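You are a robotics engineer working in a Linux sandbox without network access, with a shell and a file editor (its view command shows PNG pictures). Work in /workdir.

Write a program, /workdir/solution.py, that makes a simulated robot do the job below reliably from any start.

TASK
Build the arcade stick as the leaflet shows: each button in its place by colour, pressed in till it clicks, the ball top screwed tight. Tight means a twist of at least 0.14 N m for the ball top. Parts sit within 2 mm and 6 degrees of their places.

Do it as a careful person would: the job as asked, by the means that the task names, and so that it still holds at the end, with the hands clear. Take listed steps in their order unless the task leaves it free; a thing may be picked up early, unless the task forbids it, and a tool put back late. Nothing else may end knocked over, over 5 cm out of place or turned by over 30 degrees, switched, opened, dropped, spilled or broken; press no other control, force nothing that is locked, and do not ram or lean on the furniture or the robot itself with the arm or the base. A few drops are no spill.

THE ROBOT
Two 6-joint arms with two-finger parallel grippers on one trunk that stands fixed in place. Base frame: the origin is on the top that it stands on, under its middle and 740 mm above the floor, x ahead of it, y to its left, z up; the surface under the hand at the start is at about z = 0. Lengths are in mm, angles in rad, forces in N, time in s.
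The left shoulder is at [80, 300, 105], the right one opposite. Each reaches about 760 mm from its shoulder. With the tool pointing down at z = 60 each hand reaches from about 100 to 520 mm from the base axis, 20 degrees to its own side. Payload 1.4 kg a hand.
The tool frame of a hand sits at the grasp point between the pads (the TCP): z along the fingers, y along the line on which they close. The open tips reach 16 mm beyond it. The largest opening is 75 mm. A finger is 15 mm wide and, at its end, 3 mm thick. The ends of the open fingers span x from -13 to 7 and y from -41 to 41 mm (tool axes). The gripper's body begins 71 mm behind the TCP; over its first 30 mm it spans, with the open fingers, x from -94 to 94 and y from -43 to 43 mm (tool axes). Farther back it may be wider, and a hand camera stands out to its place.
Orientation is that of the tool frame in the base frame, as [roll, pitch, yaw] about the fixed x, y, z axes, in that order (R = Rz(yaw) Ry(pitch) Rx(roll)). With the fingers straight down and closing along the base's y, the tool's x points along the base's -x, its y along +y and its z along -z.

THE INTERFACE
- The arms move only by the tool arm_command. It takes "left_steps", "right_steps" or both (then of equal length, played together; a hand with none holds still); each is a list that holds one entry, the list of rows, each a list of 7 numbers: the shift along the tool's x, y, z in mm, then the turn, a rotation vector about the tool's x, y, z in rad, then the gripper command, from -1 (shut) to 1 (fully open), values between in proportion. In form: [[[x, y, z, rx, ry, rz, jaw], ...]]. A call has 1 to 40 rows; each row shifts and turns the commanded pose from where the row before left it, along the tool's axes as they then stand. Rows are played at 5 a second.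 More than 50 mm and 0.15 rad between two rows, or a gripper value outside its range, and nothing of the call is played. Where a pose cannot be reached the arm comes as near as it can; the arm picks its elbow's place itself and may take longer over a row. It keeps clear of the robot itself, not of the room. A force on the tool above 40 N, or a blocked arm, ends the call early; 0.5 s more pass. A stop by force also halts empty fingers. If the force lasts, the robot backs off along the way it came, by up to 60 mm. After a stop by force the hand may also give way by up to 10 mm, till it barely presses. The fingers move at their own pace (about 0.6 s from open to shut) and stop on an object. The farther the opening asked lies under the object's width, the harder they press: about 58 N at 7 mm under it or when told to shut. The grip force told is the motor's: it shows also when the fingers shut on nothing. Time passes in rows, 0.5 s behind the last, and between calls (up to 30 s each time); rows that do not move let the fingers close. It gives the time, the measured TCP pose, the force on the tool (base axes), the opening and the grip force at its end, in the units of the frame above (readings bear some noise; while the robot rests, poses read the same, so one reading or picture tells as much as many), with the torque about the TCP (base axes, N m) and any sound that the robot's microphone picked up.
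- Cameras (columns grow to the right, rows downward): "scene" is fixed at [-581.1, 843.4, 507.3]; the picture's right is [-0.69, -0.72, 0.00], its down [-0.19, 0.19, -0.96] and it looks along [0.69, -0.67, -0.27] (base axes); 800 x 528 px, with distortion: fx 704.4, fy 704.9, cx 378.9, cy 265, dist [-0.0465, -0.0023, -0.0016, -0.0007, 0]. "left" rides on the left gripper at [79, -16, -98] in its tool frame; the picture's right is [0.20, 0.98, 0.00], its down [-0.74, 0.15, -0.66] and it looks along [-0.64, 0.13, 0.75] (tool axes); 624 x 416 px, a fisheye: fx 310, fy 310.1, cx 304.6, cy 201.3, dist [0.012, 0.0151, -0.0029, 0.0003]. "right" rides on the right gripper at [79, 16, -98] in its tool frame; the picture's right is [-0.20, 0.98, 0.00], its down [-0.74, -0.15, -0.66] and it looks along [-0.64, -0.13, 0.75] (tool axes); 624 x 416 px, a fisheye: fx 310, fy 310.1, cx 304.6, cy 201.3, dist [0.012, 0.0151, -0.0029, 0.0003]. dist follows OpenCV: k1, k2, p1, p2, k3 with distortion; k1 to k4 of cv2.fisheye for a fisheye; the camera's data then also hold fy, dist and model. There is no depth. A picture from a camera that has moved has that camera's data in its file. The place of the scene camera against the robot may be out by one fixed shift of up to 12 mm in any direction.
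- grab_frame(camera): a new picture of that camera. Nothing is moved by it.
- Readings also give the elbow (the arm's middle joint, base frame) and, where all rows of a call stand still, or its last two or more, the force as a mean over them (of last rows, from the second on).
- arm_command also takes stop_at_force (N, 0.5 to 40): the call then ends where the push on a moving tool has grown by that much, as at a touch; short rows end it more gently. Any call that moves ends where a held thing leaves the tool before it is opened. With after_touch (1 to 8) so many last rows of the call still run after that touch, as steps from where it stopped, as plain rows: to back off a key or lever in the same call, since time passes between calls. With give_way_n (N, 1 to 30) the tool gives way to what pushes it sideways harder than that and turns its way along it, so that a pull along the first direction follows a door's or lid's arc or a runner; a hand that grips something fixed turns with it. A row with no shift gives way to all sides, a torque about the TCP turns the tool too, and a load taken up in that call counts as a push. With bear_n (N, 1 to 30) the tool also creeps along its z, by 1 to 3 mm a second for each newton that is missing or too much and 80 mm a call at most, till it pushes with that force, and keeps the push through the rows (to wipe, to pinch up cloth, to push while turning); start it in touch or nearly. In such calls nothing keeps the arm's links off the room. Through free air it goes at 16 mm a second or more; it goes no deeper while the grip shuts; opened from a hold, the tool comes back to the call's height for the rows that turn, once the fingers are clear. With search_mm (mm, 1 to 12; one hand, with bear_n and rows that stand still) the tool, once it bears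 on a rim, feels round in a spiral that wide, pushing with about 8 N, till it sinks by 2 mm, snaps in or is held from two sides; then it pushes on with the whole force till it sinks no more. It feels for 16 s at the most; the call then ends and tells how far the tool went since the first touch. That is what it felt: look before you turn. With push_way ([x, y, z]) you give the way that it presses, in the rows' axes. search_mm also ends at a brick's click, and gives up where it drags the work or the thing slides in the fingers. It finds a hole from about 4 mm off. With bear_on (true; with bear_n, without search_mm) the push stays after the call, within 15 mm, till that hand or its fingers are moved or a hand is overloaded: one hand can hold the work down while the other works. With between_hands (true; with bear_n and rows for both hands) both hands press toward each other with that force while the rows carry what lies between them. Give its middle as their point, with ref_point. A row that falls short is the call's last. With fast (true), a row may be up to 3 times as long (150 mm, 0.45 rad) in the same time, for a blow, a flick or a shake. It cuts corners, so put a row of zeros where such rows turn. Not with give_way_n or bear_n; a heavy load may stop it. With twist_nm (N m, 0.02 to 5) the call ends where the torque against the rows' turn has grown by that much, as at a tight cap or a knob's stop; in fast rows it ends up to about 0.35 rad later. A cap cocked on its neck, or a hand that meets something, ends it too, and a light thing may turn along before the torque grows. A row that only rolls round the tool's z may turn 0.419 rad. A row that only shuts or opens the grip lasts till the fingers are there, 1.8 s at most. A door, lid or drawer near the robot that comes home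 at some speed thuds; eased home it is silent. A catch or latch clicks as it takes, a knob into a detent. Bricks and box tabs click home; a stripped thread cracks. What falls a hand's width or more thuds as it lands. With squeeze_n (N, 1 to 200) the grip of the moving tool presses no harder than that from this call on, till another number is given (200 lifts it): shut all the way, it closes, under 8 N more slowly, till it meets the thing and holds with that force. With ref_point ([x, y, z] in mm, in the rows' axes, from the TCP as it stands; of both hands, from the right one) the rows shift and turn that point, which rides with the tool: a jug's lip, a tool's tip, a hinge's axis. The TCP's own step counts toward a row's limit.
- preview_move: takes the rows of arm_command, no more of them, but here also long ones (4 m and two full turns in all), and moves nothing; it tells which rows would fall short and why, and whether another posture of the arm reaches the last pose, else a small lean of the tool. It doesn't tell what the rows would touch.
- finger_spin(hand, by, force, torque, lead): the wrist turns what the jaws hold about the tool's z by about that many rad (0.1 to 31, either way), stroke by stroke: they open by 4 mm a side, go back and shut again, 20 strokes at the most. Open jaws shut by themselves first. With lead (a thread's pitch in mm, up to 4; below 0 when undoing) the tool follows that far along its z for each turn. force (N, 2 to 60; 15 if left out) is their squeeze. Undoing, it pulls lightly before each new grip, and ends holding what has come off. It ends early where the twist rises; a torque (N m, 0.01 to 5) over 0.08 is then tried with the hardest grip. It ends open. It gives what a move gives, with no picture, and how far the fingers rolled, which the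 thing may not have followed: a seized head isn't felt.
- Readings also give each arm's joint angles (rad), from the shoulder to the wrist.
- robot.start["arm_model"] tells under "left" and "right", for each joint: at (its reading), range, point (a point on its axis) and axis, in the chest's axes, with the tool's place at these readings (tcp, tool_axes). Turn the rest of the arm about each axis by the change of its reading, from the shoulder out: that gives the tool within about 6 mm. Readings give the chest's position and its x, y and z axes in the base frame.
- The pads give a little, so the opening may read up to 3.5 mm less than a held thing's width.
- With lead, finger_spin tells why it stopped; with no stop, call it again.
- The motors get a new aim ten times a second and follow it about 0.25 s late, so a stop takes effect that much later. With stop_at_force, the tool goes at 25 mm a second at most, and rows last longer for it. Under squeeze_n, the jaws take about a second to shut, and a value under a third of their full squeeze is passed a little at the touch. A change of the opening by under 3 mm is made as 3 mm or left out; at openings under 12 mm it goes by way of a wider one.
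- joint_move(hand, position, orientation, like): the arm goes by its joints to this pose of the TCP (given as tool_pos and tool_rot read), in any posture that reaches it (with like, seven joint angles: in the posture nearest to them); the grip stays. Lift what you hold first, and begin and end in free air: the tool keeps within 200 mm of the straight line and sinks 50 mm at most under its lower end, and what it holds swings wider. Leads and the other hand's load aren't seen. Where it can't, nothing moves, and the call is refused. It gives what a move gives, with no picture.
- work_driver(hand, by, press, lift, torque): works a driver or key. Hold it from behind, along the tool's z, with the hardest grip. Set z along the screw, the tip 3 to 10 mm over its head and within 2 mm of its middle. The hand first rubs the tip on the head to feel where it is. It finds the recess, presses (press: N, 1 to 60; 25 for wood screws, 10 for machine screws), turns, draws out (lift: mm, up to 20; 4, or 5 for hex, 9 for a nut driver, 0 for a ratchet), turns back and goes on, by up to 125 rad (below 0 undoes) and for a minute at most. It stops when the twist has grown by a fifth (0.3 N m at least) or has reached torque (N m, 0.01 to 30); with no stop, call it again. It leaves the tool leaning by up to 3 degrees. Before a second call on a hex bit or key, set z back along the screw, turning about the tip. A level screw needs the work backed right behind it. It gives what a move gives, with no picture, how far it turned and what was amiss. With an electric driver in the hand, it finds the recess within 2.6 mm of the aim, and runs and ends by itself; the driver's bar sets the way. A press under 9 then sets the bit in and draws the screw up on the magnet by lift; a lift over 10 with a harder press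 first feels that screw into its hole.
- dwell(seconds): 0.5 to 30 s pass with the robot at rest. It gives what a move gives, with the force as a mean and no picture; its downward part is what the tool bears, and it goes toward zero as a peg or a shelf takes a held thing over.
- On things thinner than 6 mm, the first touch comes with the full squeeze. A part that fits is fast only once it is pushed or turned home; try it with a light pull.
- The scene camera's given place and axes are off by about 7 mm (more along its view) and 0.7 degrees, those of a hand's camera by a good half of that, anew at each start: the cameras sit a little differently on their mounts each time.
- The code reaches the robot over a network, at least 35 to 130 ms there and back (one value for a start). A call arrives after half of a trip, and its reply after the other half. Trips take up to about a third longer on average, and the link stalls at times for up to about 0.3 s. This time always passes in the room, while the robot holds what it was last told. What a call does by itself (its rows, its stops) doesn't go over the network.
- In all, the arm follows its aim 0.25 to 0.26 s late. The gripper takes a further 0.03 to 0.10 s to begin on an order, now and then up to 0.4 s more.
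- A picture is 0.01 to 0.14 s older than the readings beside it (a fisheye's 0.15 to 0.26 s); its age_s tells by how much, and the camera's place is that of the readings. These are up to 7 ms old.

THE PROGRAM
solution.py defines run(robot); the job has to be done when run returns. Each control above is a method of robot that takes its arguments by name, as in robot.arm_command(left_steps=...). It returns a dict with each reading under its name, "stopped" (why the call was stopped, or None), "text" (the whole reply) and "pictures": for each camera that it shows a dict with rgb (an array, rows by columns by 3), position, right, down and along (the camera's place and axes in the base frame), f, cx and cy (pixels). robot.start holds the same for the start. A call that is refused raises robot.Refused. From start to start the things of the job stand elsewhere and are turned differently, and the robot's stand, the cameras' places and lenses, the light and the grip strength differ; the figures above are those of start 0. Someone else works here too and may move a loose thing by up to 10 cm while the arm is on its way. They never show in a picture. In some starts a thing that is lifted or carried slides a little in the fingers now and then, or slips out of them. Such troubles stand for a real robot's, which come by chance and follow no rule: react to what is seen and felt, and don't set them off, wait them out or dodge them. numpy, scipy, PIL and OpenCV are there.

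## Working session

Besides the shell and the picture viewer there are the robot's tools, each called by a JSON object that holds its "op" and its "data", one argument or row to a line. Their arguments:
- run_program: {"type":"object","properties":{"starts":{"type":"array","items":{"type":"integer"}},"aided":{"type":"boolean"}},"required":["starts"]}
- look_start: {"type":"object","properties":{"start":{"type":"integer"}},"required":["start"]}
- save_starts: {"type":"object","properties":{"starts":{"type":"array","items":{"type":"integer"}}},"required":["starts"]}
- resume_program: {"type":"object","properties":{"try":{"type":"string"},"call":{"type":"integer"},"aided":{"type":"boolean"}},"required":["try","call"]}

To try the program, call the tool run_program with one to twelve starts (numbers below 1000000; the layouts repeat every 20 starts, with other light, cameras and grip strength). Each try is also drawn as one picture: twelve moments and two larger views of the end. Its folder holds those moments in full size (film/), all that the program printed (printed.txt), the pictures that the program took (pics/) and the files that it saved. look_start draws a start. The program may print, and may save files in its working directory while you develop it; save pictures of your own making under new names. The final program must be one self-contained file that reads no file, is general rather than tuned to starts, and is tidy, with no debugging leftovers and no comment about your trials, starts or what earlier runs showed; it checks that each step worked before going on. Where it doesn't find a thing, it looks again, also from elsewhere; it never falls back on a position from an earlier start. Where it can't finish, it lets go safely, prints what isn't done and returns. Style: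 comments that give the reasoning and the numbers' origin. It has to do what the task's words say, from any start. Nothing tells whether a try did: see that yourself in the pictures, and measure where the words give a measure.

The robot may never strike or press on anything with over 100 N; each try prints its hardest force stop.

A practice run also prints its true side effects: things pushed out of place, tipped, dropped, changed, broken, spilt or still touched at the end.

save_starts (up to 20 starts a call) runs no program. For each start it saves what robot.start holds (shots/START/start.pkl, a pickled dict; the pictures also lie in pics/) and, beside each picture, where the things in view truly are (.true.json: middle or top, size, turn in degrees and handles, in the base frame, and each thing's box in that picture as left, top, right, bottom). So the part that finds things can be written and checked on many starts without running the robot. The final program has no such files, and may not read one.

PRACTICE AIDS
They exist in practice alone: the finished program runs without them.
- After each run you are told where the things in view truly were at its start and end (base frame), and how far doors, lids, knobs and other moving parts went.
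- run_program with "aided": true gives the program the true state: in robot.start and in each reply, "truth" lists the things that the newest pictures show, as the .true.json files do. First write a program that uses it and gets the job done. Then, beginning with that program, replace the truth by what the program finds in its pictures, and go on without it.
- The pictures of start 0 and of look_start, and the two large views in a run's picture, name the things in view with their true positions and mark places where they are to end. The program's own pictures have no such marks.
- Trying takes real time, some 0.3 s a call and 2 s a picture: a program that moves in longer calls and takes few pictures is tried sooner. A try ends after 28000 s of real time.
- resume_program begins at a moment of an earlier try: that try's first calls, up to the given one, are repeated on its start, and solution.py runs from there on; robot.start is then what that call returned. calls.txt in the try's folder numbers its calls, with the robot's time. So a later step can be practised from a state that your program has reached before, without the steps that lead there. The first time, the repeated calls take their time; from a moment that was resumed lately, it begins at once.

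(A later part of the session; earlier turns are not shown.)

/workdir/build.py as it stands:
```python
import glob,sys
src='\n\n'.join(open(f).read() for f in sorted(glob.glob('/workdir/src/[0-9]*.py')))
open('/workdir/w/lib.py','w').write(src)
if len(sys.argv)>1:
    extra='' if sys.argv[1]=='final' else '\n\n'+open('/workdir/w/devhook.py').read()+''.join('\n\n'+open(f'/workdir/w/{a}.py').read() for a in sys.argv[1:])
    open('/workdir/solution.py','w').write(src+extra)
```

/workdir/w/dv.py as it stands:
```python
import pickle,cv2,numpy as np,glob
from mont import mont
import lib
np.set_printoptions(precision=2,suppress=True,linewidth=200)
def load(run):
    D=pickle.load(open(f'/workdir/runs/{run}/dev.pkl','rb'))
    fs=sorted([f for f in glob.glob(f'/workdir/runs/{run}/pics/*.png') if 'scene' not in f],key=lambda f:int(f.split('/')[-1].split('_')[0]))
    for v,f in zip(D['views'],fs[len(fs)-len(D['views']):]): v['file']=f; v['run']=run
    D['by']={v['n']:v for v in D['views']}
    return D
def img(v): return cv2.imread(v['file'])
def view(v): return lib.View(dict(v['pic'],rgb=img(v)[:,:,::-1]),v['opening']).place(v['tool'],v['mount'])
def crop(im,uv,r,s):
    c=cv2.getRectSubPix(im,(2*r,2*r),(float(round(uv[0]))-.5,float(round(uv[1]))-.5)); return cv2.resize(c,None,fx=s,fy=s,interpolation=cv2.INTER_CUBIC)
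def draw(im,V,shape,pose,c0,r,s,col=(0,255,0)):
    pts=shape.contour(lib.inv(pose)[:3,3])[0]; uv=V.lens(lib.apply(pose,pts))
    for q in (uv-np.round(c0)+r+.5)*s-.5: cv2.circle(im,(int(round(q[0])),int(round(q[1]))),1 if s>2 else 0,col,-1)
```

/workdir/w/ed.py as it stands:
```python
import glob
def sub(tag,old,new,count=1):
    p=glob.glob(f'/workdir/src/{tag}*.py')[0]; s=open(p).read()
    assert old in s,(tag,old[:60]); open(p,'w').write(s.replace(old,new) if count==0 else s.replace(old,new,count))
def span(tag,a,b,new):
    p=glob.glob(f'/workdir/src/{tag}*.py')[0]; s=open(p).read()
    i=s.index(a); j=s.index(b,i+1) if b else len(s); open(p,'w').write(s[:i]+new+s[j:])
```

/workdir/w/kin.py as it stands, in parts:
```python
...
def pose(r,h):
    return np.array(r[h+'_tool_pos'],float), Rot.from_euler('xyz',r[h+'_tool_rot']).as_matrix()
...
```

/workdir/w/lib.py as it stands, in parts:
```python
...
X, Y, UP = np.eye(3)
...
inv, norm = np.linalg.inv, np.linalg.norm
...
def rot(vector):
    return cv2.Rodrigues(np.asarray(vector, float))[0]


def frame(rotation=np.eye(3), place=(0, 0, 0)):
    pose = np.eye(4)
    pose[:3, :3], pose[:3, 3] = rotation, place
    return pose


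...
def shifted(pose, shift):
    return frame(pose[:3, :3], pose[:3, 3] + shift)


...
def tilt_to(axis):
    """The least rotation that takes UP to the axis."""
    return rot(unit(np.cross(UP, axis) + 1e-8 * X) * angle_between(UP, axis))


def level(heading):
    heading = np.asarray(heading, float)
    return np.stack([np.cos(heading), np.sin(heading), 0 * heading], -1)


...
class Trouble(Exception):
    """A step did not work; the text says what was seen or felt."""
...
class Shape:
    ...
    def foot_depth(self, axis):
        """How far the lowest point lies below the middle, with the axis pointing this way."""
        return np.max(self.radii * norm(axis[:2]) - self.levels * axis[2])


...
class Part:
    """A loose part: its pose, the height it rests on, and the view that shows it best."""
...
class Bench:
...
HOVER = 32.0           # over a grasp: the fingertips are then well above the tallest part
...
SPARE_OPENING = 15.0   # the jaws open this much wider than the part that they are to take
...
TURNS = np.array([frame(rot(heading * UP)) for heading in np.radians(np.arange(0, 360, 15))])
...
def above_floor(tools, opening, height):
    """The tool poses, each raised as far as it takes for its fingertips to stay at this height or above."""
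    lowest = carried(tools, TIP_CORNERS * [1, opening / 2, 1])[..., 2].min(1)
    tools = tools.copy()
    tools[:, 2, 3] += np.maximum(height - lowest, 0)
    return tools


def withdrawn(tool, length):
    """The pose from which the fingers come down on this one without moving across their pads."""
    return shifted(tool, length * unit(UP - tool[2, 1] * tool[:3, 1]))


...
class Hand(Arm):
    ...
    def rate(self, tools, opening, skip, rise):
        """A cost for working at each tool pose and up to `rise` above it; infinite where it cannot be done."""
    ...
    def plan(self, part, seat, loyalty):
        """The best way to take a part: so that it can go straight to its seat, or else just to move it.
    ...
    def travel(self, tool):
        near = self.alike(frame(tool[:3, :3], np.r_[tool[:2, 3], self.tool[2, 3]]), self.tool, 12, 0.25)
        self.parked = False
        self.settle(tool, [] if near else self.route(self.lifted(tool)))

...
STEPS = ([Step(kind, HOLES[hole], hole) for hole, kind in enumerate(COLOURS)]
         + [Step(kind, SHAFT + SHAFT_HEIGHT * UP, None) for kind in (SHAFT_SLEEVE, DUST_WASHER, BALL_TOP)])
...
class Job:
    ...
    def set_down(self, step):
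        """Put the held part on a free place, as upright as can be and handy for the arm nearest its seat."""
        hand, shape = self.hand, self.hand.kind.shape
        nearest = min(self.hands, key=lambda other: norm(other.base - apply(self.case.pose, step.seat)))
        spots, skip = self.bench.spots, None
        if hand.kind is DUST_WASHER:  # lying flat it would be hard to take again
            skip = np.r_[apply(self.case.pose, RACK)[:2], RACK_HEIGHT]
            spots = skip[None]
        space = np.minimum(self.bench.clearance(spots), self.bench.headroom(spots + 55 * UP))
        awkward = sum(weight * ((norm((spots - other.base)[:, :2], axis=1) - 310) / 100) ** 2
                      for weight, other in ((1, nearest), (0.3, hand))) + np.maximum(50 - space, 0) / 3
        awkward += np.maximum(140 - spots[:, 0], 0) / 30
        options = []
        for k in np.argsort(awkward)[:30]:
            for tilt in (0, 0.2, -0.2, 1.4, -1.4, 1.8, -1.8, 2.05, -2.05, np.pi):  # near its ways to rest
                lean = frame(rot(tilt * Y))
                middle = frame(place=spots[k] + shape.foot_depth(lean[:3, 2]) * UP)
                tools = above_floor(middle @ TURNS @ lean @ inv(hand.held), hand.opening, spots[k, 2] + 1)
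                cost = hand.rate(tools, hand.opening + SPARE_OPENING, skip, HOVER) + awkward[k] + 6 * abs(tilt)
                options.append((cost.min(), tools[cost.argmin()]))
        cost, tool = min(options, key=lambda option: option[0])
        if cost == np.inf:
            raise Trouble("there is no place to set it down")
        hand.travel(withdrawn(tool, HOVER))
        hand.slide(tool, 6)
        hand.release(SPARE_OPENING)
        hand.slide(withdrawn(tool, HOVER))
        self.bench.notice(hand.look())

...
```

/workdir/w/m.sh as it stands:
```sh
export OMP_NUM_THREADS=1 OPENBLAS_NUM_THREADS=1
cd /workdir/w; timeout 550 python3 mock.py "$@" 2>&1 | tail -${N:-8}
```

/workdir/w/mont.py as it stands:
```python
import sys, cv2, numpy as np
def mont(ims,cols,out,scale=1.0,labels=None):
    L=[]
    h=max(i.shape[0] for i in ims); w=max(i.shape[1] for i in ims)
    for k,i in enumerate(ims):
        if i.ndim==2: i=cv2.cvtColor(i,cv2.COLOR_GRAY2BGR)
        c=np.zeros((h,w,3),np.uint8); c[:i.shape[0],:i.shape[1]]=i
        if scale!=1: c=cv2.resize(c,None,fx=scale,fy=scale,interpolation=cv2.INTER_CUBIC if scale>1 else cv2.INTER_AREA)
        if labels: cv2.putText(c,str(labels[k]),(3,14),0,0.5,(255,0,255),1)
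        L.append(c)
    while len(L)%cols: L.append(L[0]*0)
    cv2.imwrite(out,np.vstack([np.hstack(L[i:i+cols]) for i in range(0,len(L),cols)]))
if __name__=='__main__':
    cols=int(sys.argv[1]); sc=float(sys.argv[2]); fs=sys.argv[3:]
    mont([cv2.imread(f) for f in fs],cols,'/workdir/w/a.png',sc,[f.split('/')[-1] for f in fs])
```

```bash
cd /workdir/w; cat > t5.py <<'E'
from dv import *
from lib import *
import time
D=load('011_start14'); B=Bench(); B.table=(np.array([300,0]),np.array([480,610]))
class R: start=D['start']
H={h:Hand(R,h,B) for h in('left','right')}
for h in H: H[h].mount=[v for v in D['views'] if v['h']==h][-1]['mount']
for cx,cy,lx in ((350,-14,530),(290,86,470)):
  B.case.pose=frame(place=[cx,cy,56]); B.leaflet=frame(place=[lx,cy,0])
  for hole in (0,1,3,5,6):
    for spot in ([360,-380],[250,-420],[360,430]):
        st=STEPS[hole]; o=[]; t=time.time()
        for hd in range(0,360,30):
            p=Part(st.kind,np.r_[spot,st.kind.shape.radius],0,None,0); p.pose=frame(tilt_to(level(np.radians(hd))),p.place)
            P=min([h.plan(p,st.seat,0) for h in H.values()],key=lambda P:P.cost)
            o.append(f"{P.cost:4.1f}{'*' if P.direct else ' '}{(inv(P.tool)@p.pose)[2,2]:4.1f}")
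        print(cx,hole,spot,'|'.join(o),f'{(time.time()-t)/12:.2f}')
E
python3 t5.py
```

```text
350 0 [360, -380]  7.2 -0.1| 7.2 -0.1| 6.9 -0.3| 4.9*-0.7| 4.7*-0.7| 4.6*-0.7| 4.6*-0.7| 4.7*-0.7| 4.9*-0.7| 6.8 -0.3| 7.2 -0.1| 7.2 -0.1 0.02
350 0 [250, -420]  7.2 -0.1| 5.8*-0.7| 6.5 -0.5| 4.8*-0.7| 4.6*-0.7| 6.4 -0.4| 4.7*-0.7| 4.8*-0.7| 6.6 -0.5| 7.2 -0.2| 7.2 -0.1| 7.2 -0.1 0.02
350 0 [360, 430]  7.2 -0.1| 7.2 -0.1| 7.2 -0.1| 7.3 -0.2| 4.9*-0.7| 4.6*-0.7| 4.5*-0.7| 4.5*-0.7| 4.9*-0.7| 5.1*-0.7| 6.6 -0.5| 7.2 -0.1 0.02
350 1 [360, -380]  7.2 -0.1| 7.2 -0.1| 6.9 -0.3| 4.8*-0.7| 4.6*-0.7| 4.5*-0.7| 4.5*-0.7| 4.6*-0.7| 4.8*-0.7| 6.8 -0.3| 7.2 -0.1| 7.2 -0.1 0.02
350 1 [250, -420]  7.2 -0.1| 5.8*-0.7| 6.5 -0.5| 4.7*-0.7| 4.6*-0.7| 6.4 -0.4| 4.6*-0.7| 4.8*-0.7| 6.6 -0.5| 7.2 -0.2| 7.2 -0.1| 7.2 -0.1 0.02
350 1 [360, 430]  7.2 -0.1| 7.2 -0.1| 7.2 -0.1| 7.3 -0.2| 4.8*-0.7| 4.6*-0.7| 4.5*-0.7| 4.5*-0.7| 4.9*-0.7| 5.1*-0.7| 6.6 -0.5| 7.2 -0.1 0.02
350 3 [360, -380]  7.2 -0.1| 7.2 -0.1| 6.2*-0.7| 4.7*-0.7| 4.5*-0.7| 4.4*-0.7| 4.4*-0.7| 4.5*-0.7| 4.7*-0.7| 6.8 -0.3| 7.2 -0.1| 7.2 -0.1 0.02
350 3 [250, -420]  7.2 -0.1| 5.0*-0.7| 5.6*-0.7| 4.6*-0.7| 4.4*-0.7| 6.4 -0.4| 4.4*-0.7| 4.6*-0.7| 6.6 -0.5| 7.2 -0.2| 7.2 -0.1| 7.2 -0.1 0.02
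350 3 [360, 430]  7.2 -0.1| 7.2 -0.1| 7.2 -0.1| 7.3 -0.2| 4.8*-0.7| 4.6*-0.7| 4.5*-0.7| 4.5*-0.7| 4.6*-0.7| 4.7*-0.7| 6.6 -0.5| 7.2 -0.1 0.02
350 5 [360, -380]  7.2 -0.1| 7.2 -0.1| 6.2*-0.7| 4.7*-0.7| 4.5*-0.7| 4.4*-0.7| 4.4*-0.7| 4.5*-0.7| 4.7*-0.7| 6.8 -0.3| 7.2 -0.1| 7.2 -0.1 0.02
350 5 [250, -420]  7.2 -0.1| 5.0*-0.7| 5.2*-0.5| 4.6*-0.7| 4.4*-0.7| 6.4 -0.4| 4.4*-0.7| 4.6*-0.7| 5.5*-0.5| 7.2 -0.2| 7.2 -0.1| 7.2 -0.1 0.02
350 5 [360, 430]  7.2 -0.1| 7.2 -0.1| 7.2 -0.1| 7.3 -0.2| 4.9*-0.7| 4.7*-0.7| 4.6*-0.7| 4.6*-0.7| 4.6*-0.7| 4.8*-0.7| 6.6 -0.5| 7.2 -0.1 0.02
350 6 [360, -380]  7.2 -0.1| 7.2 -0.1| 6.2*-0.7| 4.7*-0.7| 4.5*-0.7| 4.4*-0.7| 4.4*-0.7| 4.5*-0.7| 4.7*-0.7| 6.8 -0.3| 7.2 -0.1| 7.2 -0.1 0.02
350 6 [250, -420]  7.2 -0.1| 5.0*-0.7| 5.2*-0.6| 4.6*-0.7| 4.4*-0.7| 6.4 -0.4| 4.4*-0.7| 4.6*-0.7| 6.3*-0.5| 7.2 -0.2| 7.2 -0.1| 7.2 -0.1 0.02
350 6 [360, 430]  7.2 -0.1| 7.2 -0.1| 7.2 -0.1| 7.3 -0.2| 4.7*-0.7| 4.5*-0.7| 4.4*-0.7| 4.4*-0.7| 4.5*-0.7| 4.6*-0.7| 6.2*-0.5| 7.2 -0.1 0.02
290 0 [360, -380]  7.2 -0.1| 7.2 -0.1| 5.9*-0.7| 4.9*-0.7| 4.7*-0.7| 4.6*-0.7| 4.6*-0.7| 4.7*-0.7| 4.9*-0.7| 6.8 -0.3| 7.2 -0.1| 7.2 -0.1 0.02
290 0 [250, -420]  7.2 -0.1| 5.8*-0.7| 5.5*-0.7| 4.8*-0.7| 4.7*-0.7| 6.4 -0.4| 4.7*-0.7| 4.9*-0.7| 6.6 -0.5| 7.2 -0.2| 7.2 -0.1| 7.2 -0.1 0.02
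290 0 [360, 430]  7.2 -0.1| 7.2 -0.1| 7.2 -0.1| 7.3 -0.2| 4.7*-0.7| 4.5*-0.7| 4.7*-0.7| 4.7*-0.7| 4.8*-0.7| 4.9*-0.7| 6.6 -0.5| 7.2 -0.1 0.02
290 1 [360, -380]  7.2 -0.1| 7.2 -0.1| 5.9*-0.7| 4.8*-0.7| 4.7*-0.7| 4.6*-0.7| 4.6*-0.7| 4.7*-0.7| 4.8*-0.7| 6.8 -0.3| 7.2 -0.1| 7.2 -0.1 0.02
290 1 [250, -420]  7.2 -0.1| 5.8*-0.7| 5.5*-0.7| 4.8*-0.7| 4.6*-0.7| 6.4 -0.4| 4.6*-0.7| 4.8*-0.7| 6.6 -0.5| 7.2 -0.2| 7.2 -0.1| 7.2 -0.1 0.02
290 1 [360, 430]  7.2 -0.1| 7.2 -0.1| 7.2 -0.1| 7.3 -0.2| 4.7*-0.7| 4.5*-0.7| 4.7*-0.7| 4.7*-0.7| 4.7*-0.7| 4.9*-0.7| 6.6 -0.5| 7.2 -0.1 0.02
290 3 [360, -380]  7.2 -0.1| 7.2 -0.1| 5.1*-0.7| 4.7*-0.7| 4.5*-0.7| 4.4*-0.7| 4.4*-0.7| 4.5*-0.7| 4.7*-0.7| 6.8 -0.3| 7.2 -0.1| 7.2 -0.1 0.02
290 3 [250, -420]  7.2 -0.1| 5.0*-0.7| 4.6*-0.7| 4.6*-0.7| 4.4*-0.7| 6.4 -0.4| 4.5*-0.7| 4.6*-0.7| 6.6 -0.5| 7.2 -0.2| 7.2 -0.1| 7.2 -0.1 0.02
290 3 [360, 430]  7.2 -0.1| 7.2 -0.1| 7.2 -0.1| 7.3 -0.2| 4.7*-0.7| 4.5*-0.7| 4.5*-0.7| 4.4*-0.7| 4.5*-0.7| 4.6*-0.7| 6.6 -0.5| 7.2 -0.1 0.02
290 5 [360, -380]  7.2 -0.1| 7.2 -0.1| 5.1*-0.7| 4.7*-0.7| 4.5*-0.7| 4.4*-0.7| 4.4*-0.7| 4.5*-0.7| 4.6*-0.7| 6.8 -0.3| 7.2 -0.1| 7.2 -0.1 0.02
290 5 [250, -420]  7.2 -0.1| 5.0*-0.7| 4.6*-0.7| 4.6*-0.7| 4.4*-0.7| 6.4 -0.4| 4.4*-0.7| 4.6*-0.7| 5.9*-0.5| 7.2 -0.2| 7.2 -0.1| 7.2 -0.1 0.02
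290 5 [360, 430]  7.2 -0.1| 7.2 -0.1| 7.2 -0.1| 7.3 -0.2| 4.7*-0.7| 4.5*-0.7| 4.4*-0.7| 4.4*-0.7| 4.5*-0.7| 4.6*-0.7| 6.6 -0.5| 7.2 -0.1 0.02
290 6 [360, -380]  7.2 -0.1| 7.2 -0.1| 5.1*-0.7| 4.7*-0.7| 4.5*-0.7| 4.4*-0.7| 4.4*-0.7| 4.5*-0.7| 4.7*-0.7| 6.8 -0.3| 7.2 -0.1| 7.2 -0.1 0.02
290 6 [250, -420]  7.2 -0.1| 5.0*-0.7| 4.6*-0.7| 4.6*-0.7| 4.5*-0.7| 6.4 -0.4| 4.5*-0.7| 4.7*-0.7| 6.2*-0.5| 7.2 -0.2| 7.2 -0.1| 7.2 -0.1 0.02
290 6 [360, 430]  7.2 -0.1| 7.2 -0.1| 7.2 -0.1| 7.3 -0.2| 4.7*-0.7| 4.5*-0.7| 4.4*-0.7| 4.4*-0.7| 4.4*-0.7| 4.6*-0.7| 6.1*-0.5| 7.2 -0.1 0.02
```

```bash
cd /workdir/w; python3 - <<'E'
from ed import *
span('80','''        options = []
        for k in np.argsort(awkward)[:30]:''','''        hand.travel(withdrawn(tool, HOVER))''','''        best, options = np.argsort(awkward)[:30], []
        for tilt in (0, 0.2, -0.2, 1.4, -1.4, 1.8, -1.8, 2.05, -2.05, np.pi):  # near its ways to rest
            for lean in TURNS @ frame(rot(tilt * Y)):
                poses = np.array([shifted(lean, spot + shape.foot_depth(lean[:3, 2]) * UP) for spot in spots[best]])
                tools = above_floor(poses @ inv(hand.held), hand.opening, spots[best, 2] + 1)
                costs = hand.rate(tools, hand.opening + SPARE_OPENING, skip, HOVER) + awkward[best] + 6 * abs(tilt)
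                k = costs.argmin()
                if costs[k] < np.inf:  # a lying part can be stood up only from its top end
                    part = Part(hand.kind, poses[k, :3, 3], spots[best[k], 2], None, 0)
                    part.pose[:3, :3] = lean[:3, :3] @ rot((round(2 * tilt / np.pi) * np.pi / 2 - tilt) * Y)
                    onward = min(other.plan(part, step.seat, 0).cost for other in self.hands)
                    options.append((costs[k] + min(onward, 30), tools[k]))
        if not options:
            raise Trouble("there is no place to set it down")
        _, tool = min(options, key=lambda option: option[0])
''')
E
cd ..; python3 build.py trace;  (sh w/m.sh 6 lying & sh w/m.sh 0 lying slip; wait)
```

```text
red button: none is to be seen where a hand can take it
red button: none is to be seen where a hand can take it
red button: none is to be seen where a hand can take it
red button: none is to be seen where a hand can take it
red button: none is to be seen where a hand can take it
red button: none is to be seen where a hand can take it
Stopped: too many tries. Not done: red button, purple button, yellow button, teal button, shaft sleeve, dust washer, ball top.
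MOCK 0 undone [('washer', None), ('teal', None), ('yellow', None), ('purple', None), ('red', None), ('ball', None), ('sleeve', None)] sim 766s pics 192 cpu 93s
red button: held as it is, it cannot be brought to its place
The arcade stick is built.
MOCK 6 undone [] sim 1008s pics 171 cpu 120s
```

```bash
cd /workdir; sed -n '/red button 6/,$p' runs/m0/dev.txt | cut -c1-130 | head -22; sed -n 61,63p w/mock.py | cut -c1-250
```

```text
[345 81s] ===== red button 6 t 566.0
[346 81s]  travel R [426.0, -237.0, 55.0] pitch 0.71 roll 0.00 j6 0.3 slack 0.81
[348 81s]  meas red b v348 d143 True 1.66 [437.0, -233.0, 22.0] tilt 102/90 err [-5.0, 0.8, 1.5]
[348 82s]  travel R [442.0, -231.0, 59.0] pitch 0.11 roll 0.00 j6 0.2 slack 0.49
[350 82s]  meas red b v350 d151 True 1.90 [442.0, -231.0, 20.0] tilt 90/90 err [0.8, 0.5, -0.0]
[350 82s]  travel R [427.0, -237.0, 57.0] pitch 0.67 roll 0.00 j6 0.3 slack 0.86
[352 82s]  meas red b v352 d145 True 1.53 [439.0, -232.0, 21.0] tilt 103/90 err [-3.0, 1.0, 1.0]
[352 82s]  travel R [441.0, -231.0, 56.0] pitch 0.60 roll 0.00 j6 0.2 slack 0.98
[354 83s]  meas red b v354 d138 True 1.78 [443.0, -231.0, 19.0] tilt 97/90 err [1.0, 0.3, -1.0]
[354 83s]  travel R [428.0, -238.0, 55.0] pitch 0.59 roll 0.00 j6 0.3 slack 0.95
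[356 83s]  meas red b v356 d151 True 1.81 [443.0, -231.0, 20.0] tilt 94/90 err [1.3, 0.3, -0.8]
[358 84s]  meas red b v358 d137 True 1.96 [442.0, -231.0, 20.0] tilt 90/90 err [0.1, 0.5, -0.2]
[361 84s]  grip 32.4 moved [0.2, -0.1, -1.2] 0.9 [-10.9, -0.1, 12.1] [0.8, -0.0, -0.6] F [0.0, 0.0, 0.0]
[361 84s]   insert
[361 84s]  travel R [302.0, -10.0, 99.0] pitch -0.92 roll -0.00 j6 1.2 slack 0.29
[362 84s]    > arm_command {} [408.2, -196.0, 112.6] F [0, 0, 0.0] M [0, 0, 0] w 0 0 [] the held thing left the tool
[364 84s] TROUBLE in travel the right arm stopped: the held thing left the tool
[364 84s]   recover
[377 85s]  travel R [300.0, -17.0, 95.0] pitch 0.30 roll 0.00 j6 -0.0 slack 0.64
[379 85s]  in_place False [ 17.  -70.   -7.5]
[379 85s]  meas red b v371 d342 True 1.44 [411.0, -176.0, 20.0] tilt 88/90 err [-0.0, -0.2, -0.4]
[379 85s] TROUBLE in fetch none is to be seen where a hand can take it
                if 'slip' in s.opts and f[2]>30 and s.rng.random()<.02:
                    p.pose=frame(rot(s.rng.normal(size=3)*2),p.pose[:3,3]); s.rest(p); a.load=None; a.w=0; a.cmd=a.chain(a.q)[0]; return s.reply(stopped='the held thing left the tool')
            for b in s.parts:
```

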